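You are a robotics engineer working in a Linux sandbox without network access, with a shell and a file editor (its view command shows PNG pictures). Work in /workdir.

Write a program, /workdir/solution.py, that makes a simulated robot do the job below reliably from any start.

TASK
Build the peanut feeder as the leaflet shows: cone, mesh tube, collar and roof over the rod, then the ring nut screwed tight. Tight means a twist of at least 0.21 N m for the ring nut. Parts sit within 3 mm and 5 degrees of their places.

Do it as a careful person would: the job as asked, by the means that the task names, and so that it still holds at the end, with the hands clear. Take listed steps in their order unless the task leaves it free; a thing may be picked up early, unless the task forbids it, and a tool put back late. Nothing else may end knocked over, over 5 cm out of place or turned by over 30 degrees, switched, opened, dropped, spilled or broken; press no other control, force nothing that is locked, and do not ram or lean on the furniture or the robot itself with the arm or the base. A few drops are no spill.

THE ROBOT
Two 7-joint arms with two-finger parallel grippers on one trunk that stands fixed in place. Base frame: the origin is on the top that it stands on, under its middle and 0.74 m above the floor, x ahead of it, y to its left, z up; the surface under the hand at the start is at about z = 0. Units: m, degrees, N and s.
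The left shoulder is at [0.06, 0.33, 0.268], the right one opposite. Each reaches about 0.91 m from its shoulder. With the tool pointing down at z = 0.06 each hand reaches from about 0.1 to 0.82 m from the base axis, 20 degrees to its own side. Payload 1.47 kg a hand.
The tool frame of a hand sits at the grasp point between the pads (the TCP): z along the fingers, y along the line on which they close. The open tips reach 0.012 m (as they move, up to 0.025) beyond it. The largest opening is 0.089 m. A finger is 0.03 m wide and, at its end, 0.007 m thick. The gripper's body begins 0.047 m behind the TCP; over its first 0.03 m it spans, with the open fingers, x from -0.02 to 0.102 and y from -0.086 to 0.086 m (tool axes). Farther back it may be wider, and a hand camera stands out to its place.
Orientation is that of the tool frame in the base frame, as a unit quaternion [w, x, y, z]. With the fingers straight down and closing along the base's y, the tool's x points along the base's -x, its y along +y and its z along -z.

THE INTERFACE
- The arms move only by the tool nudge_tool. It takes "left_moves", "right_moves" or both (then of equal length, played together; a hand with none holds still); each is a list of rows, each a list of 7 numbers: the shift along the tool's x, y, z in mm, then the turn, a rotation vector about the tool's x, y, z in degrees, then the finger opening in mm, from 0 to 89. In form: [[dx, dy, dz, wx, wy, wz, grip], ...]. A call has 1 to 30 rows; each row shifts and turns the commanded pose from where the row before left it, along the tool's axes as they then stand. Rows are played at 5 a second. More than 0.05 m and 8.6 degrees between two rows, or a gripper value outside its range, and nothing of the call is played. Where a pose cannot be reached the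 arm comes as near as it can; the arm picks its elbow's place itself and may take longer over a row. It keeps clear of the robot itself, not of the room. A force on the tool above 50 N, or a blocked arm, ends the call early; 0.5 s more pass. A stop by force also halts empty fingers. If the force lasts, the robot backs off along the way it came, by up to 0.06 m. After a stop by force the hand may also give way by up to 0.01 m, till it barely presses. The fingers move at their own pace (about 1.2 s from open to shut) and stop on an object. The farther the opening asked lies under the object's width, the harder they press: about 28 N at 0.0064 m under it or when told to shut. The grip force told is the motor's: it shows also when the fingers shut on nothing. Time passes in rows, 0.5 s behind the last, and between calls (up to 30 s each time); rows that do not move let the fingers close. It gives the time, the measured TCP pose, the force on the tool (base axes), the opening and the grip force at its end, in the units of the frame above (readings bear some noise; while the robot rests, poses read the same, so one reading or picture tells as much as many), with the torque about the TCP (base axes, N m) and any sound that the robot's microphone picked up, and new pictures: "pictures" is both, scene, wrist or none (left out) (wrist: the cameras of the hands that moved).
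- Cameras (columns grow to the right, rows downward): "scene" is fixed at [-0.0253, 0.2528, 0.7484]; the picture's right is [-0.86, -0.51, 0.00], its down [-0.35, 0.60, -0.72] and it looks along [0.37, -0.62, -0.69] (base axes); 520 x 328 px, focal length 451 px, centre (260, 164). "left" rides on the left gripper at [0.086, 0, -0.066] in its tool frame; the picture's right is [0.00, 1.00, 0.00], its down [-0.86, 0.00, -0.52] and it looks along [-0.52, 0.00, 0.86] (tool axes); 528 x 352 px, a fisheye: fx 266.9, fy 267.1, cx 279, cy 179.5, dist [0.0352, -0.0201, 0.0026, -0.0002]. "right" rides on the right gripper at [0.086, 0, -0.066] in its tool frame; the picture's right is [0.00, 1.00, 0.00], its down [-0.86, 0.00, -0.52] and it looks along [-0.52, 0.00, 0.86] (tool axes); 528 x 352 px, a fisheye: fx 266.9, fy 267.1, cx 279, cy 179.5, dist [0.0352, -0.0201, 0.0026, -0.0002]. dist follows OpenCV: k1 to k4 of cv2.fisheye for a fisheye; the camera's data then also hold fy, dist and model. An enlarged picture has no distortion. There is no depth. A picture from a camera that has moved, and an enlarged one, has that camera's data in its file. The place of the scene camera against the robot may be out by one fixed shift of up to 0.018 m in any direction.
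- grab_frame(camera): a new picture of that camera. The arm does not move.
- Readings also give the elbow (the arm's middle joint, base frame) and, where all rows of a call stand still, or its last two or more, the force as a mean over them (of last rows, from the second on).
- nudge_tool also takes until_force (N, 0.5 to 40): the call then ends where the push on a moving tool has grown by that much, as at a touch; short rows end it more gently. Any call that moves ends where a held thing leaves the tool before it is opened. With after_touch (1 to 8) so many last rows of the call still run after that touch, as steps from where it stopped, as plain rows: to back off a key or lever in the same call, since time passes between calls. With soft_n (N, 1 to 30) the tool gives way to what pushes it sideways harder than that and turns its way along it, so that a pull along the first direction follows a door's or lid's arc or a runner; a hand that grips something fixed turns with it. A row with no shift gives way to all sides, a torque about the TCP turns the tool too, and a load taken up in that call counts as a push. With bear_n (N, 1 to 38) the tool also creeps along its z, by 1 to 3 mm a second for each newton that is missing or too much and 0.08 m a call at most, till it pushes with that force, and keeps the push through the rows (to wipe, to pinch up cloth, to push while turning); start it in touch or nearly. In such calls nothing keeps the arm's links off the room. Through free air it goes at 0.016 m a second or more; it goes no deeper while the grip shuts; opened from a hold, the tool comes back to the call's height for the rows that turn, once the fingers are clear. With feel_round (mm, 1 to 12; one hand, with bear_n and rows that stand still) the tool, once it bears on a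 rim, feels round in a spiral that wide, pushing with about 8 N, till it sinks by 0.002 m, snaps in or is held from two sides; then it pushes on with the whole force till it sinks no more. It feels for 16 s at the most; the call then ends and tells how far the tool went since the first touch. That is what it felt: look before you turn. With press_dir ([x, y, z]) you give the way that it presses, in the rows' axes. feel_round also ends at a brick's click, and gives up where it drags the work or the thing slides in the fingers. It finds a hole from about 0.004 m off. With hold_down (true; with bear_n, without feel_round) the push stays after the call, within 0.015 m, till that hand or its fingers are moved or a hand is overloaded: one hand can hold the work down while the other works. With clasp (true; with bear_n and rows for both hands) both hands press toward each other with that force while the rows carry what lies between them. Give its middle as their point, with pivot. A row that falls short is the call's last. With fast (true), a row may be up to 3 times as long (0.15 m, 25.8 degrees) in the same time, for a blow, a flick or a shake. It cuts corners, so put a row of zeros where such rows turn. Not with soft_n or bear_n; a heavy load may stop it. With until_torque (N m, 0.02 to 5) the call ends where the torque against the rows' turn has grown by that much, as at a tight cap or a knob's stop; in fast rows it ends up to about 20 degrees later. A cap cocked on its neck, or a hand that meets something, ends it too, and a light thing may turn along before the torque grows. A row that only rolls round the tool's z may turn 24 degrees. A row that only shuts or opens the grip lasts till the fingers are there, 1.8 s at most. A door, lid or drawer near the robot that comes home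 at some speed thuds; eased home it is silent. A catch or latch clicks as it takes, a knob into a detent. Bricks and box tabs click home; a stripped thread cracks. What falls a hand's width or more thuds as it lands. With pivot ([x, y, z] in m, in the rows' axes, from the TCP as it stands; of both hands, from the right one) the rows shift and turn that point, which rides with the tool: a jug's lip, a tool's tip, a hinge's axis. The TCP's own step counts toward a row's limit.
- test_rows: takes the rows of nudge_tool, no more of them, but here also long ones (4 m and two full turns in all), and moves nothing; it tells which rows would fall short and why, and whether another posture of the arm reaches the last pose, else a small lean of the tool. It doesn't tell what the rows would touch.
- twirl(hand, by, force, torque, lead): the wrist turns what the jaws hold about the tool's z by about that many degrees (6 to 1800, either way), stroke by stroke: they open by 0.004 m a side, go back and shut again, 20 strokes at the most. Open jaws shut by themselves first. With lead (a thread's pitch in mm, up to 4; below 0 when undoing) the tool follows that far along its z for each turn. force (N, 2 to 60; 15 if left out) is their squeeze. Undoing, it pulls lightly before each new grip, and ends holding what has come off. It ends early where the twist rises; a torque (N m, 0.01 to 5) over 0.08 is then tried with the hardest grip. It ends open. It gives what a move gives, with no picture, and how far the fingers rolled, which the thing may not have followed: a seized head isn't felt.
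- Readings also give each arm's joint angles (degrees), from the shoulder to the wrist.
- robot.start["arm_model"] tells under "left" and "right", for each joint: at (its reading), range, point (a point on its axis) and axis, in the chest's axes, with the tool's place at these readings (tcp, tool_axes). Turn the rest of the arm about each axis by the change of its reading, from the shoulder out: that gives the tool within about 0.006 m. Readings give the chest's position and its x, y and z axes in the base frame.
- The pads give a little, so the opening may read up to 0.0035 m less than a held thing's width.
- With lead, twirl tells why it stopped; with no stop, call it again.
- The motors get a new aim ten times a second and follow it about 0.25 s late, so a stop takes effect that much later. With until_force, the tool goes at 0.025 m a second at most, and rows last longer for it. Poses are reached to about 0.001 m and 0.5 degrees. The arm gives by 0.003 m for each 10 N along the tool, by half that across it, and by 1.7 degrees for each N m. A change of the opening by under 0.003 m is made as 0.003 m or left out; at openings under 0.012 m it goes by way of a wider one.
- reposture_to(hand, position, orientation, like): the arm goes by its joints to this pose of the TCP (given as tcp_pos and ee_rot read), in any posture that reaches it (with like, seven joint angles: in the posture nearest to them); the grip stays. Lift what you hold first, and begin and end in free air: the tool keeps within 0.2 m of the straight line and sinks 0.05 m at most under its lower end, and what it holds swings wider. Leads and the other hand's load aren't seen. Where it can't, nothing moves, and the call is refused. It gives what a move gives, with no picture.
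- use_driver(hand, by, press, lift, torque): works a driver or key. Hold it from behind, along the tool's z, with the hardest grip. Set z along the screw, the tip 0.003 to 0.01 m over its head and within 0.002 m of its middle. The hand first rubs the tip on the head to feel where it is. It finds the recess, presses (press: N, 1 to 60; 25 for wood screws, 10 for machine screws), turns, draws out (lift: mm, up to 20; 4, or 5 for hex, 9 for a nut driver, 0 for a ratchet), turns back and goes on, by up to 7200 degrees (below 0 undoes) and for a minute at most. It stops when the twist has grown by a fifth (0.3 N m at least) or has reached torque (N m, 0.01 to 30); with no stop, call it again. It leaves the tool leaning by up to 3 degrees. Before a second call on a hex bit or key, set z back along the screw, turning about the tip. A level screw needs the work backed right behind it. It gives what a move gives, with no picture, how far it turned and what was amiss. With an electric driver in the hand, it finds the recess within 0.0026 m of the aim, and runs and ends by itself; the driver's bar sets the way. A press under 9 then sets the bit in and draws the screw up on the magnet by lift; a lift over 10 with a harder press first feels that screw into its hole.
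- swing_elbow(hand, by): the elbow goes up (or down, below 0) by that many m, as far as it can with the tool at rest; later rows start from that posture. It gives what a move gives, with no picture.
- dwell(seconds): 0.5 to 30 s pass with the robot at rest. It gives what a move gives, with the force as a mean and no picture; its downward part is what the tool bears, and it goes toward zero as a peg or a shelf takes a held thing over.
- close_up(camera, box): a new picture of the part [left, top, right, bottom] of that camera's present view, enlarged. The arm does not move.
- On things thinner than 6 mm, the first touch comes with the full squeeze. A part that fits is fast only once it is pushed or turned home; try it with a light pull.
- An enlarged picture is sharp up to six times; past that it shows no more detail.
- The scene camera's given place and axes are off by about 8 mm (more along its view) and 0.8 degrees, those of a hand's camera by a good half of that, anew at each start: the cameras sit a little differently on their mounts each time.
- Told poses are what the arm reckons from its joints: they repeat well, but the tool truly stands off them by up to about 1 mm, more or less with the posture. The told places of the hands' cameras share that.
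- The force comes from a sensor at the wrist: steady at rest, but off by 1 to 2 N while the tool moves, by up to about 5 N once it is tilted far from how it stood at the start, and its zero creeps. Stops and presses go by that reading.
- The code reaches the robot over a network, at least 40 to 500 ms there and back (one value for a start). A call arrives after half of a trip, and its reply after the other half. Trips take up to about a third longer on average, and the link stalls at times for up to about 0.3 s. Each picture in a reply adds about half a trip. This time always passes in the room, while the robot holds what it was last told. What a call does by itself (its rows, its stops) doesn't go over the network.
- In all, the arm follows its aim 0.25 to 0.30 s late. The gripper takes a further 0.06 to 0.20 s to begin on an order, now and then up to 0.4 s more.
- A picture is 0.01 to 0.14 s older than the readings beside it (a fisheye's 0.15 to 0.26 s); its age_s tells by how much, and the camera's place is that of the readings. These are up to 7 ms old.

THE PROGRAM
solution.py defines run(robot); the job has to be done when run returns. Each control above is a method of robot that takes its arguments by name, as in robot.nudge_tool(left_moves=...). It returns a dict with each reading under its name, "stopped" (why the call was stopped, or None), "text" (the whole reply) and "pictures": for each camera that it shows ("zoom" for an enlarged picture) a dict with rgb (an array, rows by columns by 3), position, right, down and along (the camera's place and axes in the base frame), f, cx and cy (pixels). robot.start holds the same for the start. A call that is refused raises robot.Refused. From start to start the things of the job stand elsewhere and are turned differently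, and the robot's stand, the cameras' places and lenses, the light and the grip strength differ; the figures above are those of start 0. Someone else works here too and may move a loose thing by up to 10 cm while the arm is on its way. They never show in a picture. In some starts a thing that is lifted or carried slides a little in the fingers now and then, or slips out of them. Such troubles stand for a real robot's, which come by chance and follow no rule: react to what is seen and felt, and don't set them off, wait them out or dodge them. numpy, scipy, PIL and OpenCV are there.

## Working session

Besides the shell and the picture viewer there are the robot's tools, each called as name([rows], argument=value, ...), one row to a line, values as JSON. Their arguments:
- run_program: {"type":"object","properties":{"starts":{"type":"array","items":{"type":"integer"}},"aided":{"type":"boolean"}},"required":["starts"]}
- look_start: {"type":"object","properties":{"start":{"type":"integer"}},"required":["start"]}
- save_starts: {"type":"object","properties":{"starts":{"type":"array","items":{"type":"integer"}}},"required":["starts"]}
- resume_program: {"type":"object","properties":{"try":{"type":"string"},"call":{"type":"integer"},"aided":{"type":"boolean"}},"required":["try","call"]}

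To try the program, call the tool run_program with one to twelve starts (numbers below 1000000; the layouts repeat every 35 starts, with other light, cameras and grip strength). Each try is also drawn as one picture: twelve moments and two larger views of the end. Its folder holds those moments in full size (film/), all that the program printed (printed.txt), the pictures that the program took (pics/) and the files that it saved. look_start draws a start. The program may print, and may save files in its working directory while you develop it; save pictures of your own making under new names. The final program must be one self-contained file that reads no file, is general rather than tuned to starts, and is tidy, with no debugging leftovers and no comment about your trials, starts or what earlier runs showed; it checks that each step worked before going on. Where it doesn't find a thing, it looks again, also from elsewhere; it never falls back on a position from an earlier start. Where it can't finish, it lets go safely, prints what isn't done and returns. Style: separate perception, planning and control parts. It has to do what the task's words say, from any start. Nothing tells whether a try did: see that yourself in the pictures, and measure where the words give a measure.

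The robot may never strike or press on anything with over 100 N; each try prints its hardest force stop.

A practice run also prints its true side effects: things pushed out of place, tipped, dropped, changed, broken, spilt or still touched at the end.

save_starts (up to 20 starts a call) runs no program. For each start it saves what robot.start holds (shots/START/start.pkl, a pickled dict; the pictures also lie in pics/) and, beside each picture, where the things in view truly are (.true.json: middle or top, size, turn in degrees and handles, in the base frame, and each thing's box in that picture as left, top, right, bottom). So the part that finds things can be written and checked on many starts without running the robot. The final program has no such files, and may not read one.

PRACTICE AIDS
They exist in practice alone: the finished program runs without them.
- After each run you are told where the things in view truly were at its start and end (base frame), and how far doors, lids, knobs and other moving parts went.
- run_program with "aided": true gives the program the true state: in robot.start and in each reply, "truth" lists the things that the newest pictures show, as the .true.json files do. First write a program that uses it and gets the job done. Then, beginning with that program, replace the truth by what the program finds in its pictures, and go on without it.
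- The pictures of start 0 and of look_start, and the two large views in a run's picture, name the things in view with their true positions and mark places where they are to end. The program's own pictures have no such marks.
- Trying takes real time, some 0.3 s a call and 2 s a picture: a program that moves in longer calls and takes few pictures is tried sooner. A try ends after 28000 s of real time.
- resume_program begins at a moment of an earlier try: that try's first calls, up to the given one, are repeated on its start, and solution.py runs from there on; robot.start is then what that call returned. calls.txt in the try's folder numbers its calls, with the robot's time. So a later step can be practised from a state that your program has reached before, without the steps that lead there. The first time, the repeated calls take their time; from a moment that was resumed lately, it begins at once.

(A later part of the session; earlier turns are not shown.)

```bash
cd /workdir && cat src/55_room.py src/60_grips.py
```

```text
# ----------------------------------------------------------------------------------------------
# Planning: what is in the way
# ----------------------------------------------------------------------------------------------

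LEFT_PARKED = np.array([0.35, 0.33, 0.36, 200.0, 0.0, 0.0])
ELBOW_ANGLES = (0, 20, -20, 40, -40, 60, 80)
TIGHT, BLOCKED = 3.0, 100.0
LEAST_SLACK = -0.008


def segment_distance(points, a, b):
    a, b = np.asarray(a, float), np.asarray(b, float)
    share = np.clip((points - a) @ (b - a) / ((b - a) @ (b - a)), 0, 1)
    return np.linalg.norm(points - a - share[..., None] * (b - a), axis=-1)


def cylinder_distance(points, foot, radius, height):
    out = np.hypot(points[..., 0] - foot[0], points[..., 1] - foot[1]) - radius
    above = points[..., 2] - height
    return np.hypot(np.maximum(out, 0), np.maximum(above, 0)) + np.minimum(np.maximum(out, above), 0)


@dataclass
class Room:
    """What is known of the surroundings.

    `places` holds the dish and the loose parts; `stack` lists what rides on the dish, with heights.
    The parts in `upset` may have fallen, so they may lie anywhere and in any way.
    """
    right_wall: float
    front_wall: float
    leaflets: list = field(default_factory=list)
    bare: np.ndarray = None
    places: dict = field(default_factory=dict)
    stack: list = field(default_factory=lambda: [(DISH, 0.0), (ROD, 0.0)])
    last_seen: dict = field(default_factory=dict)
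    upset: set = field(default_factory=set)

    def lose(self, shape, place=None):
        """Forget a thing's place, but keep it, or else the given one, as the first at which to search."""
        place = self.places.pop(shape, place)
        if place:
            self.last_seen[shape] = place.outer(shape.middle) * [1, 1, 0]

    def suspect(self, shape):
        """Note that a part may have fallen; the dish is taken to stay upright."""
        self.upset |= {shape} - {DISH}

    def layers(self, shape):
        return self.stack if shape is DISH else [(shape, 0.0)]

    def bodies(self, without=None):
        return [(layer, place @ Frame(height * UP)) for shape, place in self.places.items() if shape is not without
                for layer, height in self.layers(shape)]

    def furniture_distance(self, points):
        x, y = points[..., 0], points[..., 1]
        door_frame = 0.04 * ramp(x, 0.0, -0.06)
        camera_pole = segment_distance(points, (-0.01, 0, 0), (-0.2, 0, 0.7)) - 0.06
        left_arm = segment_distance(points, (0.0, 0.36, 0.4), LEFT_PARKED[:3] + 0.1 * UP) - 0.14
        return np.min([y - self.right_wall - door_frame, self.front_wall - x, camera_pole, left_arm]
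                      + [leaflet.distance(points) for leaflet in self.leaflets], axis=0)

    def parts_distance(self, points, shapes):
        """Distance to the nearest of these things, up to 0.08."""
        distance = np.full(points.shape[:-1], 0.08)
        for shape in set(shapes) & set(self.places):
            for layer, height in self.layers(shape):
                local = self.places[shape].inner(points) - height * UP
                near = np.linalg.norm(local - layer.middle, axis=-1) < layer.reach + 0.08
                distance[near] = np.minimum(distance[near], layer.distance(local[near]))
        return distance

    def spots_for(self, shape, foot):
        """Points of the table where a part may be; only one that has fallen may lie on another."""
        spots = GRID[(GRID[..., 0] > -0.06) & (GRID[..., 1] < 0.25) & (np.linalg.norm(GRID - foot, axis=-1) > 0.06)]
        spots = spots[(spots[:, 0] < self.front_wall) & (spots[:, 1] > self.right_wall)]
        if shape in self.upset:
            return spots[self.furniture_distance(spots) > 0]
        for other, place in self.places.items():
            if other is not shape:
                gap = np.linalg.norm((spots - place.outer(other.middle))[:, :2], axis=1)
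                spots = spots[gap > 0.8 * max(other.radius, shape.radius)]
        return spots

    def crampedness(self, spots, foot, shape):
        """The cost of leaving a thing at these points of the table: best are roomy ones in easy reach of the arm."""
        space = np.minimum(self.parts_distance(spots + 0.01 * UP, set(self.places) - {shape}), self.furniture_distance(spots) - 0.06)
        awkward = np.maximum(np.abs(np.linalg.norm(spots - foot, axis=1) - 0.31) - 0.07, 0)
        return 200 * np.maximum(min(shape.reach + 0.04, 0.08) - space, 0) + 30 * awkward

    def clearings(self, foot, near, shape):
        """A few points of bare table that suit a thing and are close by, each with a cost."""
        space = cv2.distanceTransform(self.bare.astype(np.uint8), cv2.DIST_L2, 3)[::3, ::3].ravel() * CELL
        spots = GRID[::3, ::3].reshape(-1, 3)
        costs = np.maximum(self.crampedness(spots, foot, shape), 200 * (min(shape.reach + 0.04, 0.08) - space))
        costs += 3 * np.linalg.norm((spots - near)[:, :2], axis=1)
        for _ in range(4):
            best = np.argmin(costs)
            yield spots[best], costs[best]
            costs[np.linalg.norm(spots - spots[best], axis=1) < 0.06] = np.inf


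@dataclass
class Load:
    """What the hand is like on a stretch: its opening, and what it holds and where (in tool axes)."""
    opening: float
    shape: Shape = None
    seat: Frame = None

    def spheres(self):
        if self.shape is None:
            return np.zeros((0, 4))
        size = min(self.shape.radius, self.shape.height / 2)
        middles = [(self.shape.radius - size) * heading(angle) + z * UP for angle in range(0, 360, 45)
                   for z in np.linspace(size, self.shape.height - size, 3)]
        middles = self.seat.outer(np.unique(np.round(middles, 4), axis=0))
        return np.column_stack([middles, np.full(len(middles), 1.15 * size)])

    @property
    def upright(self):
        """The hand's lean and bank at which the held part stands upright."""
        return lean_and_bank(self.seat.R[:, 2])

    def depth(self, poses):
        """How far hand and load reach down below the grasp point."""
        spheres = np.vstack([hand_spheres(self.opening), self.spheres()])
        return (spheres[:, 3] - tool_axes(poses)[..., 2, :] @ spheres[:, :3].T).max(axis=-1)


@dataclass
class Route:
    """A way to the stretch with this number: through corners for the tool, or through postures."""
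    cost: float
    number: int
    stretch: np.ndarray
    corners: np.ndarray = None
    postures: np.ndarray = None


class Planner:
    """Chooses ways for the whole arm by playing many candidates on its model."""

    def __init__(self, arm, room):
        self.arm, self.room = arm, room
        self.failed_poses = []

    def passing_height(self, load, poses):
        """The height of the grasp point at which hand and load pass above the feeder."""
        top = max(height + shape.height for shape, height in self.room.stack)
        return top + load.depth(poses) + (0.025 if load.shape else 0.012)

    def slacks(self, q, load, touching=(), floor=0.0):
        """For each posture, the room to spare on several counts (below 0: too tight).

        The pads and the load may meet the table and the things in `touching`; the rest has to keep above `floor`.
        """
        arm, room = self.arm, self.room
        local = np.vstack([hand_spheres(load.opening), load.spheres()])
        links, hand = arm.points_at(q, local[:, :3])
        outer, inner = arm.sphere_links >= 5, arm.sphere_links <= 2
        front = np.concatenate([hand, links[:, outer]], axis=1)
        radii = np.concatenate([local[:, 3], arm.sphere_radii[outer]])
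        body = np.ones(len(radii), bool)
        body[:PAD_SPHERES] = body[len(local) - len(load.spheres()):len(local)] = False
        column = np.minimum(cylinder_distance(front, arm.foot, 0.048, arm.shoulder_height),
                            cylinder_distance(front, arm.foot, 0.066, 0.12))
        upper_arm = np.linalg.norm(front[:, PAD_SPHERES:, None] - links[:, None, inner], axis=-1)
        upper_arm -= radii[PAD_SPHERES:, None] + arm.sphere_radii[inner]
        return {
            "arm and furniture": (room.furniture_distance(links) - arm.sphere_radii).min(axis=1) - 0.022,
            "hand and furniture": (room.furniture_distance(hand) - local[:, 3]).min(axis=1) - 0.005,
            "hand and parts": 2 * ((room.parts_distance(front, set(room.places) - set(touching)) - radii).min(axis=1) - 0.003),
            "hand and its work": 8 * (room.parts_distance(front[:, body], touching) - radii[body]).min(axis=1),
            "hand and table": 3 * ((front[:, body, 2] - radii[body]).min(axis=1) - floor - 0.002),
            "hand and column": (column - radii).min(axis=1) - 0.005,
            "hand and upper arm": upper_arm.min(axis=(1, 2)) + 0.015,
            "joints": 0.003 * (arm.joint_room(q) - 3),
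        }

    def least_slack(self, q, load, touching=(), grace=0.0, floor=0.0):
        return np.min(np.array(list(self.slacks(q, load, touching, floor).values())) + grace, axis=0)

    def play(self, q, ways, load, touching=(), grace=0.0):
        """Follow ways (candidate, corner, pose) from `q`: the end postures and the least slack on each."""
        q = np.array(np.broadcast_to(q, (len(ways), 7)))
        least = np.ones(len(ways))
        for a, b in zip(ways.transpose(1, 0, 2), ways.transpose(1, 0, 2)[1:]):
            size = np.abs(self.arm.polar(b) - self.arm.polar(a)) / [0.05, 15, 0.05, 18, 15, 15]
            steps = np.maximum(np.ceil(size.max(axis=1)), 1)
            for step in range(1, int(steps.max()) + 1):
                i = np.flatnonzero((step <= steps) & (least > -0.03))
                if len(i):
                    poses = self.arm.between(a[i], b[i], step / steps[i, None])
                    q[i], short = self.arm.follow(q[i], poses)
                    slack = self.least_slack(q[i], load, touching, grace)
                    least[i] = np.minimum(least[i], np.where(short < 0.004, slack, -1.0))
        return q, least

    def is_open(self, q, way, load, touching=()):
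        """Whether the arm gets along a way without using up all its margins."""
        return self.play(q, np.array([way]), load, touching)[1][0] > LEAST_SLACK

    def postures(self, stretches, load, touching=()):
        """A posture in which to begin each stretch of corners, and the stretch's cost.

        If all are tight with the elbow up, other places of the elbow are tried.
        """
        stretches = self.arm.unwound(np.concatenate([stretches[:, :1], stretches], axis=1))
        q, rest = self.arm.at_rest(self.arm.polar(stretches[:, 0])[:, 1])
        for share in np.linspace(0, 1, 9)[1:]:
            q, _ = self.arm.follow(q, self.arm.between(rest, stretches[:, 0], share), rounds=2)
        best, costs = q.copy(), tightness(self.play(q, stretches, load, touching)[1])
        for elbow in ELBOW_ANGLES if costs.min() > TIGHT else ():
            swung = self.arm.follow(q, stretches[:, 0], rounds=8, elbow=elbow)[0]
            others = 1 + tightness(self.play(swung, stretches, load, touching)[1])
            best[others < costs], costs = swung[others < costs], np.minimum(others, costs)
        return best, costs

    def rate(self, stretches, load, touching=()):
        return self.postures(stretches, load, touching)[1] + distrust(stretches, self.failed_poses)

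    def ways(self, start, goal, load):
        """Candidate corners from `start` to `goal` that pass above everything on the table."""
        a, b = self.arm.polar(start), self.arm.polar(goal)
        b[3] = b[1] + wrap(b[3] - b[1])
        yaws = [b[3]] if abs(b[3] - b[1]) < 150 else [b[3], b[3] - 360 * np.sign(b[3] - b[1])]
        heights = self.passing_height(load, np.linspace(a, b, 5))
        for yaw, radius, extra, timing in itertools.product(yaws, (None, 0.24, 0.32, 0.4), (0.0, 0.08), (0, 1, 2)):
            b[3] = yaw
            first, second = a.copy(), b.copy()
            if timing == 1:
                first[3:] = a[1] + b[3] - b[1], *b[4:]
            if timing == 2:
                second[3:] = b[1] + a[3] - a[1], *a[4:]
            for corner in (first, second):
                corner[0] = radius or corner[0]
                corner[2] = max(corner[2], heights.max() + extra)
            yield self.arm.cartesian(np.array([a, raised(a, max(heights[0] - a[2], 0)), first, second, b]))

    def route(self, q, start, stretches, costs, load, touching=()):
        """The best safe route to the beginning of one of the stretches.

        It leads the tool through corners or, where that is tight, the joints through postures.
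        Where the arm already stands too tight, a route may be as tight, but no worse.
        """
        grace = np.maximum(0.004 - np.array(list(self.slacks(q[None], load).values())), 0)
        numbers = [i for i in np.argsort(costs)[:6] if costs[i] < BLOCKED]
        if not numbers:
            raise NoWay("no room for the arm")
        options = [(way, yawed(stretches[i], way[-1, 3] - stretches[i, 0, 3]), i)
                   for i in numbers for way in self.ways(start, stretches[i, 0], load)]
        ways, onward, goals = map(np.array, zip(*options))
        change = np.abs(np.diff(ways, axis=1))
        seconds = np.maximum(np.linalg.norm(change[..., :3], axis=-1) / 0.17, np.linalg.norm(change[..., 3:], axis=-1) / 35)
        arrived, slack = self.play(q, ways, load, grace=grace)
        tight = tightness(slack) + 0.5 * tightness(self.play(arrived, onward, load, touching)[1])
        totals = costs[goals] + tight + 0.05 * seconds.sum(axis=1)
        k = np.argmin(totals)
        best = Route(totals[k], goals[k], onward[k], corners=ways[k, 1:])
        if tight[k] > TIGHT or totals[k] > costs.min() + 2 * TIGHT:
            for i, goal, cramped in zip(numbers, *self.postures(stretches[numbers], load, touching)):
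                least = costs[i] + 0.5 * cramped + 1.5
                if least < best.cost:
                    postures, cost = self.by_joints(q, goal, load, grace)
                    route = Route(least + cost, i, self.arm.unwound(stretches[i]), postures=postures)
                    best = min(best, route, key=lambda option: option.cost)
        if best.cost > BLOCKED:
            raise NoWay("no safe way for the arm")
        return best

    def by_joints(self, q, goal, load, grace):
        """Postures from `q` to `goal` by way of one of many drawn at random, and the cost of that."""
        draw, middle = np.random.default_rng(0), (q + goal) / 2
        tools = [self.arm.tool_at(posture).p for posture in (q, goal)]
        rests = self.arm.at_rest(draw.uniform(-20, 20, 400) + bearing(np.mean(tools, axis=0) - self.arm.foot))[0]
        rests[:, 6] = middle[6]
        vias = middle + draw.random((400, 1)) * (rests - middle) + draw.random((400, 1)) * draw.normal(0, 0.7, (400, 7))
        floor = min(tools[0][2], tools[1][2], 0.16) - 0.06
        lengths = np.abs(vias - q).max(axis=1) + np.abs(vias - goal).max(axis=1)
        kept = np.argsort(0.3 * lengths + tightness(self.least_slack(vias, load, grace=grace, floor=floor)))[:50]
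< truncated lines 284-290 >
...    """The poses taken up to passing height, `slant` times as slantwise as the fingers point, or as is wise."""
        height = np.maximum(self.passing_height(load, poses) - poses[..., 2], 0.01)[..., None]
        back = -tool_axes(poses)[..., 2]
        aside = slant * back[..., :2] / np.maximum(back[..., 2:], 0.75)
        return poses + height * np.concatenate([aside, np.broadcast_to([1, 0, 0, 0], (*aside.shape[:-1], 4))], axis=-1)

    def way_up(self, q, start, load):
        """Corners that take the hand from the table to passing height: straight up, or along the fingers."""
        clear = raised(start, 0.02) if load.shape else drawn_back(start, 0.03)
        ways = np.array([[clear, self.climbed(clear, load, slant)] for slant in (0, 0.5, 1)])
        q = self.arm.follow(q[None], clear[None])[0]
        return ways[np.argmin(tightness(self.play(q, ways, load)[1]) + [0, 0.2, 0.4])]


def distrust(stretches, failed_poses):
    """The cost of ending near poses at which the arm has failed before."""
    change = stretches[:, -1:] - np.reshape(failed_poses, (-1, 6))
    unlike = np.linalg.norm(change[..., :3], axis=-1) / 0.06 + np.linalg.norm(wrap(change[..., 3:]), axis=-1) / 45
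    return 4 * TIGHT * ramp(unlike, 1, 0).sum(axis=1)


def tightness(slack):
    """The cost of having little room to spare."""
    return 4 * ramp(slack, 0.04, 0.0) ** 2 + (slack <= 0) * BLOCKED / 4 + (slack <= LEAST_SLACK / 2) * (3 - slack) * BLOCKED


# ----------------------------------------------------------------------------------------------
# Planning: how to take a part and bring it to the rod
# ----------------------------------------------------------------------------------------------

YAWS = np.arange(-180.0, 180.0, 15.0)
LAST_STRETCH = 0.05
RELEASE = 0.016
CLEAR_OF_RING = 0.04
STROKE = 90.0
SWEEP = 0.07
DETOUR = 12.0


@dataclass
class Grip:
    """The fingers on one of a part's handles, with the hand at a yaw and a lean."""
    part: Part
    handle: Handle
    yaw: float
    lean: float

    @property
    def opening(self):
        return self.handle.width + (0.013 if self.handle.kind == "rim" else 0.02)

    @property
    def detour(self):
        """What it costs if the part has to be laid down and taken again before it can go over the rod."""
        return DETOUR * (self.handle in self.part.spare)

    def caught(self, opening):
        """Whether fingers that have shut to this opening hold the handle; edges sink into the pads."""
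        width = self.handle.width
        return max(width - 0.0055, 0.3 * width) < opening < width + 0.003

    def angles(self, place):
        """The hand's angles, squared up to the part where that matters."""
        closing = self.handle.closing(place)
        return self.yaw + (0 if closing is None else wrap(bearing(closing) + 90 - self.yaw, 90)), self.lean, 0.0

    def seatings(self, place):
        """Poses for the shut fingers, and how well the handle lies on the pads in each.

        That is below 0 where the fingers would meet the table or the rest of the part, or close askew.
        """
        handle, tip, angles = self.handle, finger_reach(self.handle.width), self.angles(place)
        contacts = place.outer(np.outer(np.linspace(*handle.span, 5), UP))
        across, depth = np.meshgrid(np.arange(-0.016, 0.0161, 0.001), np.arange(0, 0.0145, 0.0005))
        poses = pose_with(np.column_stack([across.ravel(), 0 * across.ravel(), tip - depth.ravel()]), contacts[2], *angles)
        R = tool_axes(angles)
        edges = [(x, 0) for x in np.linspace(-1, 1, 13)] + [(x, back) for x in (-1, 1) for back in (0.004, 0.01, 0.018)]
        outline = poses[:, None, :3] + np.array([(PAD_HALF_WIDTH * x, handle.width / 2 + 0.001, tip - back) for x, back in edges]) @ R.T
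        closing = handle.closing(place)
        clear = (outline[..., 2].min(axis=1) > 0.0004) & (closing is None or abs(closing[2]) < 0.72)
        clear &= self.part.distance(place.inner(outline)).min(axis=1) > 0.0009
        local = (contacts - poses[:, None, :3]) @ R
        margins = np.minimum(PAD_HALF_WIDTH - np.abs(local[..., 0]), tip - 0.001 - local[..., 2])
        return poses, np.where(clear, np.sqrt(np.clip(margins / 0.009, 0, 1)).mean(axis=1) - np.abs(across.ravel()) - depth.ravel(), -1)

    def pose(self, place):
        poses, firmness = self.seatings(place)
        return poses[np.argmax(firmness)]

    def firmness(self, place):
        return self.seatings(place)[1].max()

    def squared(self, seat):
        """The part's place in tool axes once the pads have pushed its handle into line."""
        axis, held_at = unit(seat.R[:, 2] * [1, 0, 1]), self.handle.span.mean() * UP
        R = np.column_stack([np.cross([0, 1, 0], axis), [0, 1, 0], axis]) @ turn(90 * (self.handle.kind == "rim") * UP)
        return Frame(seat.outer(held_at) * [1, 0, 1] - R @ held_at, R)


class Pinch(Grip):
    """The fingers on both faces of an overturned roof, at the highest point of its rim."""

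    def seatings(self, place):
        (r1, z1), (r0, z0) = self.part.profile[1:3]
        spoke = unit((place.R.T @ heading(self.yaw + 90) if place.on_end else place.R[2]) * [1, 1, 0])
        rim, outward = place.outer(r1 * spoke + z1 / 2 * UP), place.R @ ((r1 - r0) * spoke + (z1 - z0) * UP)
        yaw = self.yaw + wrap(bearing(outward) + 90 - self.yaw, 90)
        bank = np.clip(np.degrees(np.arctan2(outward @ heading(yaw - 90), outward[2])), -45, 45)
        return pose_with([0, 0, finger_reach(0) - 0.016], rim, yaw, 0.0, bank)[None], np.array([0.5])

    def squared(self, seat):
        return seat


class Clamp(Grip):
    """The fingers on both sides of a whole part, close to the table; this serves only to drag it."""
    detour = 1.5 * DETOUR

    def caught(self, opening):
        return opening > 0.003

    def seatings(self, place):
        skin = place.outer(self.part.skin())
        along = skin @ heading(self.yaw + 90)
        tips = fingertips(self.handle.width)
        lowest = [PAD_HALF_WIDTH * np.clip(self.lean / 30, -1, 1), 0, tips[0, 2]]
        pose = pose_with(lowest, skin[[along.argmin(), along.argmax()]].mean(axis=0), self.yaw, self.lean)
        pose = raised(pose, 0.0005 - tool_frame(pose).outer(fingertips(np.ptp(along)))[:, 2].min())
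        return pose[None], np.array([0.5 if np.ptp(along) < self.handle.width else -1])

    def squared(self, seat):
        return seat


def possible_grips(part, place):
    """Families of grips; in each the part sits about alike in the hand."""
    standing = place.tilt < 45
    leans = (-30, -15, 0, 10, 20, 28, 35, 42, 50) if standing else (-60, -52, -45, -35, -25, -15, -8, 0, 8, 15, 25, 35, 45)
    families = []
    for handle in part.handles + part.spare * (not standing):
        kind, own_leans = (Pinch, [0]) if handle.kind == "shell" else (Grip, leans)
        closing = handle.closing(place)
        if closing is None:
            families += [[kind(part, handle, yaw, lean) for yaw in YAWS] for lean in own_leans]
        else:
            families += [[kind(part, handle, bearing(closing) + side, lean)] for side in (-90, 90) for lean in own_leans]
    whole = Handle(0, 0, min(2000 * part.reach, 65))
    yaws = [yaw for yaw in YAWS if Clamp(part, whole, yaw, 0).firmness(place) > 0]
    return families + [[Clamp(part, whole, yaw, lean) for yaw in yaws] for lean in (0, 15, 30, 45, -15, -30, -45) if yaws]


def descents(planner, load, at, yaws, lean, bank):
    """Stretches that bring the held part's foot straight down to a point."""
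    poses = pose_with(load.seat.p, at, yaws, lean, bank)
    return np.stack([planner.climbed(raised(poses, 0.015), load, slant=0), poses], axis=1)


def threadings(planner, load):
    """Stretches that bring the held part upright down the rod to its seat, and their costs.

    With the camera hanging under the hand, the rod cannot be seen.
    """
    seat = planner.room.places[DISH].outer(load.shape.seat * UP)
    stretches = descents(planner, load, seat, YAWS, *load.upright)
    opened = Load(load.shape.handles[0].width + RELEASE, load.shape, load.seat)
    return stretches, planner.rate(stretches, opened, [DISH]) + DETOUR * (load.upright[0] > 65)


def turnings(load, grip):
    """The hand's leans and banks for laying a part down, with a cost for not laying it as it usually rests."""
    angles = np.array([(0, 0, a) if isinstance(grip, Pinch) else (0, a, 0) for a in range(-70, 71, 5)], float)
    ups = tool_axes(angles)[:, 2] @ load.seat.R
    usual = load.shape.lying(load.shape.rests[0], 0).R[2]
    costs = np.degrees(np.arccos(np.clip(np.maximum(ups @ usual, ups @ (usual * [1, -1, 1])), -1, 1))) / 12
    return angles[:, 1:], costs + (np.abs(angles).max(axis=1) / 50) ** 2


def grip_choices(planner, part):
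    """Grips on a part with their approaches and costs; those that do not reach the rod cost `DETOUR` more."""
    place, choices = planner.room.places[part], []
    for family in possible_grips(part, place):
        grip, firmness = family[0], family[0].firmness(place)
        if firmness < 0.25 or any(cost < grip.detour for *_, cost in choices):
            continue
        poses, hand = np.array([grip.pose(place) for grip in family]), Load(grip.opening)
        near = drawn_back(poses, LAST_STRETCH)
        stretches = np.stack([planner.climbed(near, hand), near, poses], axis=1)
        costs = planner.rate(stretches, hand, [part]) + 8 * max(0.7 - firmness, 0)
        load = Load(grip.opening, part, tool_frame(poses[0]).inverse() @ place)
        onward = max(DETOUR, grip.detour) + turnings(load, grip)[1].min()
        if costs.min() < BLOCKED and not grip.detour:
            onward = min(threadings(planner, load)[1].min(), onward)
        if place.tilt < 45:
            costs += abs(grip.lean - part.lean) / 12
        elif not grip.detour:
            costs += abs(abs(grip.lean) - part.lean) / 10
        choices += zip(family, stretches, costs + onward)
    if not choices:
        raise NoWay(f"the fingers find no hold on the {part.name}")
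    grips, stretches, costs = zip(*choices)
    return grips, np.array(stretches), np.array(costs)


def layings(planner, load, grip, near):
    """Stretches that set the held part down in a clearing, turned so that it is easy to take again."""
    shape, (tilts, tilt_costs) = load.shape, turnings(load, grip)
    stretches, costs = [], []
    for (clearing, cost), k in itertools.product(planner.room.clearings(planner.arm.foot, near, shape),
                                                 np.argsort(tilt_costs)[:7:2]):
        rest = Frame(np.zeros(3), tool_axes([0, *tilts[k]]) @ load.seat.R)
        foot = -(rest.R @ shape.middle) * [1, 1, 0] - (shape.skin() @ rest.R[2]).min() * UP
        stretches.append(descents(planner, load, clearing + np.array([turn(yaw * UP) @ foot for yaw in YAWS]), YAWS, *tilts[k]))
        astray = wrap(bearing(rest.R[:, 2]) + YAWS - bearing(clearing - planner.arm.foot))
        costs.append(cost + tilt_costs[k] + (not rest.on_end) * np.abs(astray) / 30)
    stretches = np.concatenate(stretches)
    stretches = np.concatenate([stretches, drawn_back(stretches[:, 1:], 0.03)], axis=1)
    return stretches, np.concatenate(costs) + planner.rate(stretches, load)


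def dragging(planner, q, start, load):
    """The pose to which a clamped part is best drawn along the table, toward a clearing."""
    clearings, costs = zip(*planner.room.clearings(planner.arm.foot, start[:3], load.shape))
    ends = raised(start, 0.001) + np.pad(0.08 * unit((clearings - start[:3])[:, :2]), ((0, 0), (0, 4)))
    ways = np.stack(np.broadcast_arrays(start, ends), axis=1)
    return ends[np.argmin(costs + tightness(planner.play(q, ways, load)[1]))]


def sweeps(planner, part):
    """Stretches that set the shut fingers down beside a part and push it along the table, and their costs."""
    place, hand = planner.room.places[part], Load(0.0)
    middle, top = place.outer(part.middle) * [1, 1, 0], place.outer(part.skin())[:, 2].max()
    ways, yaws, leans, heights = np.array(list(itertools.product(
        YAWS[::2], YAWS[::3], (-40, -20, 0, 20, 40), (0.003, min(0.8 * top, 0.045))))).T
    ways = np.array([heading(way) for way in ways])
    lowest = np.column_stack([PAD_HALF_WIDTH * np.sign(leans), 0 * leans, 0 * leans + finger_reach(0)])
    poses = pose_with(lowest, middle + np.outer(heights, UP), yaws, leans)
    pads = hand_spheres(0.0)[:PAD_SPHERES]
    offsets, pushes = pads[:, :3] @ tool_axes(poses).transpose(0, 2, 1), np.pad(ways, ((0, 0), (0, 3)))
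    for _ in range(50):
        touches = (part.distance(place.inner(poses[:, None, :3] + offsets)) - pads[:, 3]).min(axis=1) < 0.003
        poses[touches] -= 0.002 * pushes[touches]
    stretches = np.stack([planner.climbed(poses, hand), poses, poses + SWEEP * pushes], axis=1)
    costs = planner.room.crampedness(middle + SWEEP * ways, planner.arm.foot, part) + 20 * heights + np.abs(leans) / 40
    return stretches, costs - costs.min() + planner.rate(stretches, hand, [part])


def screwing_pose(foot, yaw):
    """The hand above a nut with its foot at this point, the fingertips just clear of the nut's body."""
    return pose_with([0, 0, finger_reach(0.005)], foot + (NUT.profile[-1, 1] + 0.002) * UP, yaw, 0.0)


def strokes(planner):
    """Stretches that come down over the nut and turn through one stroke, and their costs."""
    poses = screwing_pose(planner.room.places[DISH].outer(NUT.seat * UP), YAWS)
    stretches = np.stack([raised(poses, 0.06), poses, yawed(poses, -STROKE)], axis=1)
    return stretches, planner.rate(stretches, Load(CLEAR_OF_RING), [DISH])


def free_sight(camera, load, above_axis):
    """A line of sight in the camera's axes, `above_axis` degrees up in the picture, that passes beside the load."""
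    spheres = load.spheres()
    middles = camera.inner(spheres[:, :3])
    for aside in range(0, 36, 5):
        ray = turn([above_axis, aside, 0])[:, 2]
        if np.all(np.linalg.norm(np.cross(middles, ray), axis=1) - spheres[:, 3] > 0.12 * middles @ ray):
            break
    return ray


def viewpoints(planner, camera, load, point, yaw, lean, distance, above_axis):
    """Poses that show a point; they cost more the less they are as wished."""
    turns, leans, nearer = np.array(list(itertools.product(
        range(-180, 180, 20), (0, -12, 12, -25, 25, -45), (0, 0.06, -0.05, -0.1)))).T
    ray = free_sight(camera, load, above_axis)
    poses = pose_with(camera.outer(np.outer(distance - nearer, ray)), point, yaw + turns, lean + leans)
    too_low = np.maximum(planner.passing_height(load, poses) - poses[:, 2], 0)
    poses = raised(poses, too_low)[:, None]
    cramped = ramp(planner.arm.polar(poses)[:, 0, 0], 0.18, 0.05) + ramp(poses[:, 0, 0] - planner.arm.foot[0], 0.02, -0.1)
    costs = np.abs(turns) / 50 + np.abs(leans) / 15 + np.abs(nearer) * 8 + 3 * cramped + 60 * too_low
    return poses, costs + planner.rate(poses, load)
```

```bash
cd /workdir && cat src/80_moves.py src/70_hand.py
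```

```text
class Mover:
    """The working hand's skills. Each checks its outcome and raises Trouble if that is wrong."""

    def __init__(self, hand, planner, scout):
        self.hand, self.planner, self.scout, self.room = hand, planner, scout, planner.room
        self.grip = None

    def check_hold(self):
        hand = self.hand
        if hand.held and hand.opening < max(hand.held.opening - 0.006, hand.held.opening / 2):
            raise Lost(f"the {self.release().name} slipped out of the fingers")

    def go(self, pose, **options):
        """A straight move in free air."""
        stopped = self.hand.line(pose, **options)
        self.check_hold()
        if stopped or not self.hand.is_at(pose):
            raise Trouble(f"the hand did not get through ({stopped or 'fell short'})")

    def at_rod(self, point):
        return DISH in self.room.places and np.linalg.norm((point - self.room.places[DISH].p)[:2]) < 0.03

    def rise(self):
        """Leave the table or the feeder upward."""
        hand = self.hand
        missing = self.planner.passing_height(hand.load, hand.pose) - hand.pose[2]
        if missing < 0.005:
            return
        if self.at_rod(hand.frame.outer(hand.held.seat.p if hand.held else [0, 0, 0.02])):
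            corners = [raised(hand.pose, missing)]
        else:
            corners = self.planner.way_up(hand.q, hand.pose, hand.load)
        hand.follow(hand.steps(corners, shift=0.02))
        self.check_hold()

    def is_open(self, corners, touching):
        """Whether the arm gets from where it stands through the corners, by the room's record and by its own account."""
        hand = self.hand
        return not len(corners) or (self.planner.is_open(hand.q, [hand.pose, *corners], hand.load, touching)
                                    and hand.can_follow(corners))

    def travel(self, stretches, costs, touching=()):
        """Go to the beginning of the best stretch that can be reached, and return its number."""
        hand = self.hand
        for _ in range(3):
            self.rise()
            route = self.planner.route(hand.q, hand.pose, stretches, costs, hand.load, touching)
            if route.postures is None:
                stopped = hand.follow(hand.steps(route.corners))
            else:
                stopped = hand.go_by_joints(route.postures)
            self.check_hold()
            if not stopped and hand.is_at(route.stretch[0]):
                hand.pose[3] = route.stretch[0, 3] + wrap(hand.pose[3] - route.stretch[0, 3])
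                if self.is_open(route.stretch[1:], touching):
                    return route.number
            self.planner.failed_poses.append(route.stretch[-1])
            costs = costs + distrust(stretches, route.stretch[-1])
        raise Trouble("the arm does not get where it should")

    def view(self, point, yaw, lean, distance, above_axis=20):
        """Put the camera where it sees a point, as nearly in the wished way as there is room for."""
        self.travel(*viewpoints(self.planner, self.scout.eyes.in_hand, self.hand.load, point, yaw, lean, distance, above_axis))

    def view_feeder(self, yaw, lean):
        self.view(self.room.places[DISH].outer(self.room.stack[-1][1] / 2 * UP), yaw, lean, 0.33)

    def hover_over(self, part):
        """Go above a part, making sure that nothing has been moved meanwhile, and return the grip to use."""
        for _ in range(3):
            grips, stretches, costs = grip_choices(self.planner, part)
            self.rise()
            self.hand.asked_opening = grips[np.argmin(costs)].opening
            number = self.travel(stretches, costs, [part])
            before = dict(self.room.places)
            self.scout.look()
            if all(place is before.get(shape) for shape, place in self.room.places.items()):
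                break
        return grips[number]

    def pick(self, part):
        """Take hold of a part. After a failure, it is looked for afresh and the same grip is not soon tried again."""
        hand = self.hand
        try:
            grip = self.hover_over(part)
            self.planner.failed_poses.append(grip.pose(self.room.places[part]))
            hand.asked_opening = grip.opening
            self.go(drawn_back(self.planner.failed_poses[-1], LAST_STRETCH), until_force=10)
            place = self.scout.check(part)
            pose = grip.pose(place)
            if abs(wrap(pose[3] - hand.pose[3])) > 20 or grip.firmness(place) < 0.15:
                raise Trouble(f"the {part.name} lies otherwise than it seemed")
            self.go(drawn_back(pose, 0.03))
            self.room.suspect(part)
            self.reach_in(pose, grip.handle.width)
        finally:
            self.room.lose(part)
        hand.set_fingers(0)
        if not grip.caught(hand.opening):
            hand.set_fingers(grip.opening)
            raise Lost(f"the fingers missed the {part.name}")
        self.planner.failed_poses.pop()
        hand.held, self.grip = Load(hand.opening, part, grip.squared(hand.frame.inverse() @ place)), grip

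    def reach_in(self, pose, width):
        """Bring the open fingers to a grip's pose; where that is close to the table, feel for the table first."""
        hand = self.hand
        if tool_frame(pose).outer(fingertips(width))[:, 2].min() < 0.002:
            self.go(raised(pose, 0.004), shift=0.005, until_force=8)
            if hand.line(raised(pose, -0.006), shift=0.001, until_force=3):
                pose = raised(pose, hand.frame.outer(fingertips(hand.opening))[:, 2].min() - 0.0004)
        else:
            self.go(pose, shift=0.005, until_force=8)
        hand.line(pose)

    def lower(self, pose, careful, force):
        """Go straight down, slowly within the `careful` stretch at the end; returns whether it met something."""
        hand, stopped = self.hand, None
        if hand.pose[2] > pose[2] + careful + 0.002:
            stopped = hand.line(raised(pose, careful), shift=0.005, until_force=force)
        stopped = stopped or hand.line(pose, shift=force / 5000, until_force=force)
        self.check_hold()
        return bool(stopped)

    def release(self):
        """Open the fingers; returns the part that they held."""
        hand, load = self.hand, self.hand.held
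        hand.set_fingers(min(hand.opening + RELEASE, 0.089))
        hand.held = None
        self.room.lose(load.shape, hand.frame @ load.seat)
        return load.shape

    def lay_aside(self):
        """Bring the held part to a clearing, as nearly as it usually rests as the hand can turn it."""
        hand = self.hand
        if isinstance(self.grip, Clamp) or hand.held.shape is DISH:
            hand.line(dragging(self.planner, hand.q, hand.pose, hand.held), shift=0.008, until_force=10)
        else:
            stretches, costs = layings(self.planner, hand.held, self.grip, hand.frame.p)
            self.lower(raised(stretches[self.travel(stretches, costs), 1], -0.008), 0.02, 3)
        self.release()
        self.rise()

    def sweep(self, part):
        """Push a part that the fingers cannot take toward open table."""
        stretches, costs = sweeps(self.planner, part)
        self.hand.asked_opening = 0.0
        _, start, end = stretches[self.travel(stretches, costs, [part])]
        self.planner.failed_poses.append(end)
        self.room.suspect(part)
        self.room.lose(part)
        self.go(raised(start, 0.005), shift=0.005, until_force=8)
        self.hand.line(start, shift=0.002, until_force=5)
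        self.hand.line(end, shift=0.005, until_force=10)

    def reaches_rod(self):
        return not self.grip.detour and threadings(self.planner, self.hand.held)[1].min() < DETOUR

    def thread(self):
        """Bring the held part down over the rod, and let go of it on its seat."""
        hand, part = self.hand, self.hand.held.shape
        stretches, costs = threadings(self.planner, hand.held)
        yaw, lean = stretches[np.argmin(costs), 0, 3:5]
        self.view_feeder(*((yaw, lean) if abs(lean) < 55 else (hand.pose[3], 0)))
        self.scout.look()
        self.scout.check(DISH)
        self.travel(*threadings(self.planner, hand.held), [DISH])

        self.go(self.over_rod(ROD.height + 0.03))
        for aside in (0, 0.0015, -0.0015):
            self.scout.measure_over_rod()
            way = [self.over_rod(part.seat + 0.02), self.over_rod(part.seat)]
            if np.abs(way[0] - hand.pose)[4:].max() > 10 or not self.is_open(way, [DISH]):
                raise Trouble(f"the {part.name} has swung round in the fingers")
            gap = self.lower_to_seat(aside)
            if abs(gap) < (0.002 if part is NUT else 0.003):
                self.release()
                return
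            self.go(raised(hand.pose, 0.02))
        raise Trouble(f"the {part.name} stops {1000 * gap:+.1f} mm from its seat")

    def over_rod(self, height, aside=0.0):
        """The pose that holds the part upright with its foot at this height, on the rod's axis or a little aside."""
        hand, top = self.hand, self.room.places[DISH].outer(ROD.height * UP)
        foot = top + (height - ROD.height) * UP + aside * heading(hand.pose[3])
        return pose_with(hand.held.seat.p, foot, hand.pose[3], *hand.held.upright)

    def lower_to_seat(self, aside):
        """Line the held part up with the rod and lower it till it rests; returns how far above its seat that is."""
        hand, part = self.hand, self.hand.held.shape
        start = self.over_rod(min(hand.frame.outer(hand.held.seat.p)[2], ROD.height + 0.006), aside)
        self.go(start)
        hand.line(start)
        force, end = 4 if part is NUT else 7, self.over_rod(part.seat - 0.005, aside)
        tip = self.over_rod(ROD.height - 0.012, aside)
        met = end[2] < tip[2] < start[2] and part is not TUBE and self.lower(tip, 0.02, force)
        if not met:
            self.lower(end, 0.024 if part is TUBE else 0.013, force)
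        return hand.pose[2] - self.over_rod(part.seat)[2]

    def meet_ring(self, ring):
        """Come over the nut, square to its ring; returns the pose in which to grip and the yaw at which a stroke ends."""
        self.hand.asked_opening = CLEAR_OF_RING
        self.travel(*strokes(self.planner), [DISH])
        last_yaw = self.hand.pose[3] - STROKE
        pose = screwing_pose(ring.p, last_yaw + (bearing(ring.R[:, 0]) - last_yaw) % STROKE)
        self.go(raised(pose, 0.04))
        return pose, last_yaw

    def take_ring(self, pose):
        """Shut the fingers on the ring; returns whether they have it by the faces rather than by the rim."""
        hand = self.hand
        self.go(pose, shift=0.01, until_force=8)
        hand.tare()
        hand.set_fingers(0)
        by_faces = hand.opening < RING_WIDTH / 2
        if abs(hand.opening - (RING_THICKNESS if by_faces else RING_WIDTH)) > 0.003:
            hand.set_fingers(CLEAR_OF_RING)
            raise Trouble("the fingers missed the nut's ring")
        return by_faces

    def run_down(self, ring):
        """Turn the nut in quarter turns, by its ring's faces and rim in turn, till it resists."""
        hand, lowest = self.hand, self.room.places[DISH].p[2] + NUT.seat - THREAD_LENGTH
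        pose, last_yaw = self.meet_ring(ring)
        for _ in range(int(THREAD_LENGTH / THREAD_PITCH + 2) * 4):
            self.take_ring(pose)
            width, angle = hand.opening, pose[3] - last_yaw
            stopped = hand.roll(angle, 12, bear_n=5, until_torque=0.08)
            resists = stopped or hand.twist > 0.07 or hand.opening < width - 0.001
            hand.set_fingers(CLEAR_OF_RING)
            if resists:
                return
            ring = Frame(ring.p - min(angle / 360 * THREAD_PITCH, ring.p[2] - lowest) * UP, turn(hand.pose[3] * UP))
            pose = screwing_pose(ring.p, hand.pose[3] + STROKE)
            if self.is_open([pose, yawed(pose, -STROKE)], [DISH]):
                hand.roll(-STROKE, 23)
            else:
                pose, last_yaw = self.meet_ring(ring)

    def tighten(self, ring):
        """Tighten the nut by its ring's faces, since the rim slips; returns the twist reached.

        If the faces leave the wrist too little room, the whole feeder is first lifted a little and turned.
        """
        hand = self.hand
        pose, last_yaw = self.meet_ring(ring)
        by_faces = self.take_ring(pose)
        if not by_faces or pose[3] < last_yaw + 0.6 * STROKE:
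            hand.line(raised(hand.pose, 0.004))
            hand.roll(pose[3] - last_yaw - STROKE * by_faces, 12)
            self.lower(raised(hand.pose, -0.004), 0.004, 6)
            hand.set_fingers(CLEAR_OF_RING)
            by_faces = self.take_ring(screwing_pose(ring.p, last_yaw + STROKE))
        twist = self.press_and_turn(last_yaw) if by_faces else 0.0
        hand.set_fingers(CLEAR_OF_RING)
        if twist < TIGHT_TWIST:
            raise Trouble(f"the nut bears only {twist:.2f} N m so far")
        return twist

    def press_and_turn(self, last_yaw):
        """Turn the nut while pressing on it, so that the dish cannot spin along; returns the twist reached.

        The hand gives way sideways, so as not to drag the feeder.
        """
        hand, press, twists, shifts = self.hand, PRESS, [0.0, 0.0], []

        def bear(force, angle=0.0):
            shifts.append(3e-4 * hand.force * [1, 1, 0])
            return hand.roll(angle, 2, shifts[-1], bear_n=force)

        for force in np.linspace(0, press, 6)[1:]:
            bear(force)
        while min(twists[-2:]) < TIGHT_TWIST and hand.pose[3] > last_yaw + 3 and len(twists) < STROKE / 3:
            stopped = bear(press, 3 if twists[-1] < TIGHT_TWIST else 1)
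            if stopped or self.planner.least_slack(hand.q[None], hand.load, [DISH])[0] < LEAST_SLACK:
                break
            twists.append(hand.twist)
            if hand.twist > 0.15:
                press = min(press + 1.5, 36)
        for force in np.linspace(press, 1, 4)[1:]:
            hand.roll(0, 2, -np.sum(shifts, axis=0) / 3, bear_n=force)
        return min(twists[-2:])


# ----------------------------------------------------------------------------------------------
# Control
# ----------------------------------------------------------------------------------------------

IDLE_OPENING = 0.014
PRESS = 25.0
TIGHT_TWIST = 0.32


class Hand:
    """One arm's readings and moves."""

    def __init__(self, robot, side, arm):
        self.robot, self.side, self.arm = robot, side, arm
        self.pose = np.array([0, 0, 0, -180.0 if side == "right" else 180.0, 0, 0])
        self.idle_force, self.idle_twist = np.zeros(3), 0.0
        self.note(robot.start)
        self.asked_opening = min(self.opening, 0.089)
        self.held = None

    @property
    def load(self):
        return self.held or Load(self.asked_opening)

    def note(self, reply):
        def read(name):
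            return np.array(reply[f"{self.side}_{name}"], float)

        self.frame = Frame(read("tcp_pos"), Rotation.from_quat(np.roll(read("ee_rot"), -1)).as_matrix())
        yaw = self.pose[3] + wrap(bearing(self.frame.R[:, 1]) + 90 - self.pose[3])
        self.pose = np.array([*self.frame.p, yaw, *lean_and_bank(self.frame.R[2])])
        self.q = np.radians(read("joint angles"))
        self.force, self.twist = read("contact_force") - self.idle_force, read("ft_torque")[2] - self.idle_twist
        self.opening = float(read("grip_width"))
        return reply["stopped"]

    def tare(self):
        """Take the present force and twist as zero for the readings to come."""
        self.idle_force, self.idle_twist = self.idle_force + self.force, self.idle_twist + self.twist

    def rows(self, poses):
        rows, last = [], self.frame
        for frame in map(tool_frame, poses):
            step = last.inverse() @ frame
            spin = Rotation.from_matrix(step.R).as_rotvec(degrees=True)
            rows.append([*(1000 * step.p).tolist(), *spin.tolist(), 1000 * float(self.asked_opening)])
            last = frame
        return rows

    def send(self, rows, **options):
        return self.note(self.robot.nudge_tool(**{f"{self.side}_moves": rows}, **options))

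    def can_follow(self, poses):
        """Whether the robot itself finds these poses in reach, one after the other."""
        return "fall short" not in self.robot.test_rows(**{f"{self.side}_moves": self.rows(poses)})["text"]

    def follow(self, poses, **options):
        """Go through the poses; returns why the arm stopped early, or None."""
        for first in range(0, len(poses), 30):
            some = poses[first:first + 30]
            rows = self.rows(some)
            self.pose[3] = some[len(some) // 2][3]
            stopped = self.send(rows, **options)
            if stopped:
                return stopped
        return None

    def steps(self, corners, shift=0.035, spin=7.0):
        """Poses from here through the corners, swinging round the arm's foot."""
        poses = [self.pose]
        for corner in corners:
            fine = self.arm.between(poses[-1], corner, np.linspace(0, 1, 21)[:, None])
            change = np.abs(np.diff(fine, axis=0)).max(axis=0) * 20
            count = int(max(np.linalg.norm(change[:3]) / shift, np.linalg.norm(change[3:]) / spin)) + 1
            poses += list(self.arm.between(poses[-1], corner, np.arange(1, count + 1)[:, None] / count))
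        return poses[1:]

    def line(self, pose, shift=0.03, **options):
        """Go straight to a pose nearby."""
        change = pose - self.pose
        change[3] = wrap(change[3])
        count = int(max(np.linalg.norm(change[:3]) / shift, np.linalg.norm(change[3:]) / 7.0)) + 1
        return self.follow(np.linspace(self.pose, self.pose + change, count + 1)[1:], **options)

    def is_at(self, pose, within=0.004):
        return np.linalg.norm((pose - self.pose)[:3]) < within and np.abs(wrap((pose - self.pose)[3:])).max() < 2

    def roll(self, angle, step, shift=(0, 0, 0), **options):
        """Turn about the fingers' direction, clockwise seen from behind."""
        count = max(int(np.ceil(abs(angle) / step)), 2)
        rows = np.tile([0, 0, 0, 0, 0, angle / count, 1000 * self.asked_opening], (count, 1))
        rows[0, :3] = 1000 * np.asarray(shift) @ self.frame.R
        return self.send(rows.tolist(), **options)

    def go_by_joints(self, postures):
        """Go through postures in short hops; returns why the arm did not, or None."""
        for first, last in zip([self.q, *postures], postures):
            for q in np.linspace(first, last, int(np.abs(last - first).max() / 0.4) + 2)[1:]:
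                frame = self.arm.tool_at(q)
                try:
                    stopped = self.note(self.robot.reposture_to(
                        hand=self.side, position=frame.p.tolist(), like=np.degrees(q).tolist(),
                        orientation=np.roll(Rotation.from_matrix(frame.R).as_quat(), 1).tolist()))
                except self.robot.Refused as refusal:
                    stopped = str(refusal)
                if stopped:
                    return stopped
        return None

    def set_fingers(self, opening):
        self.asked_opening = opening
        self.send([[0.0] * 6 + [1000 * float(opening)]])
```

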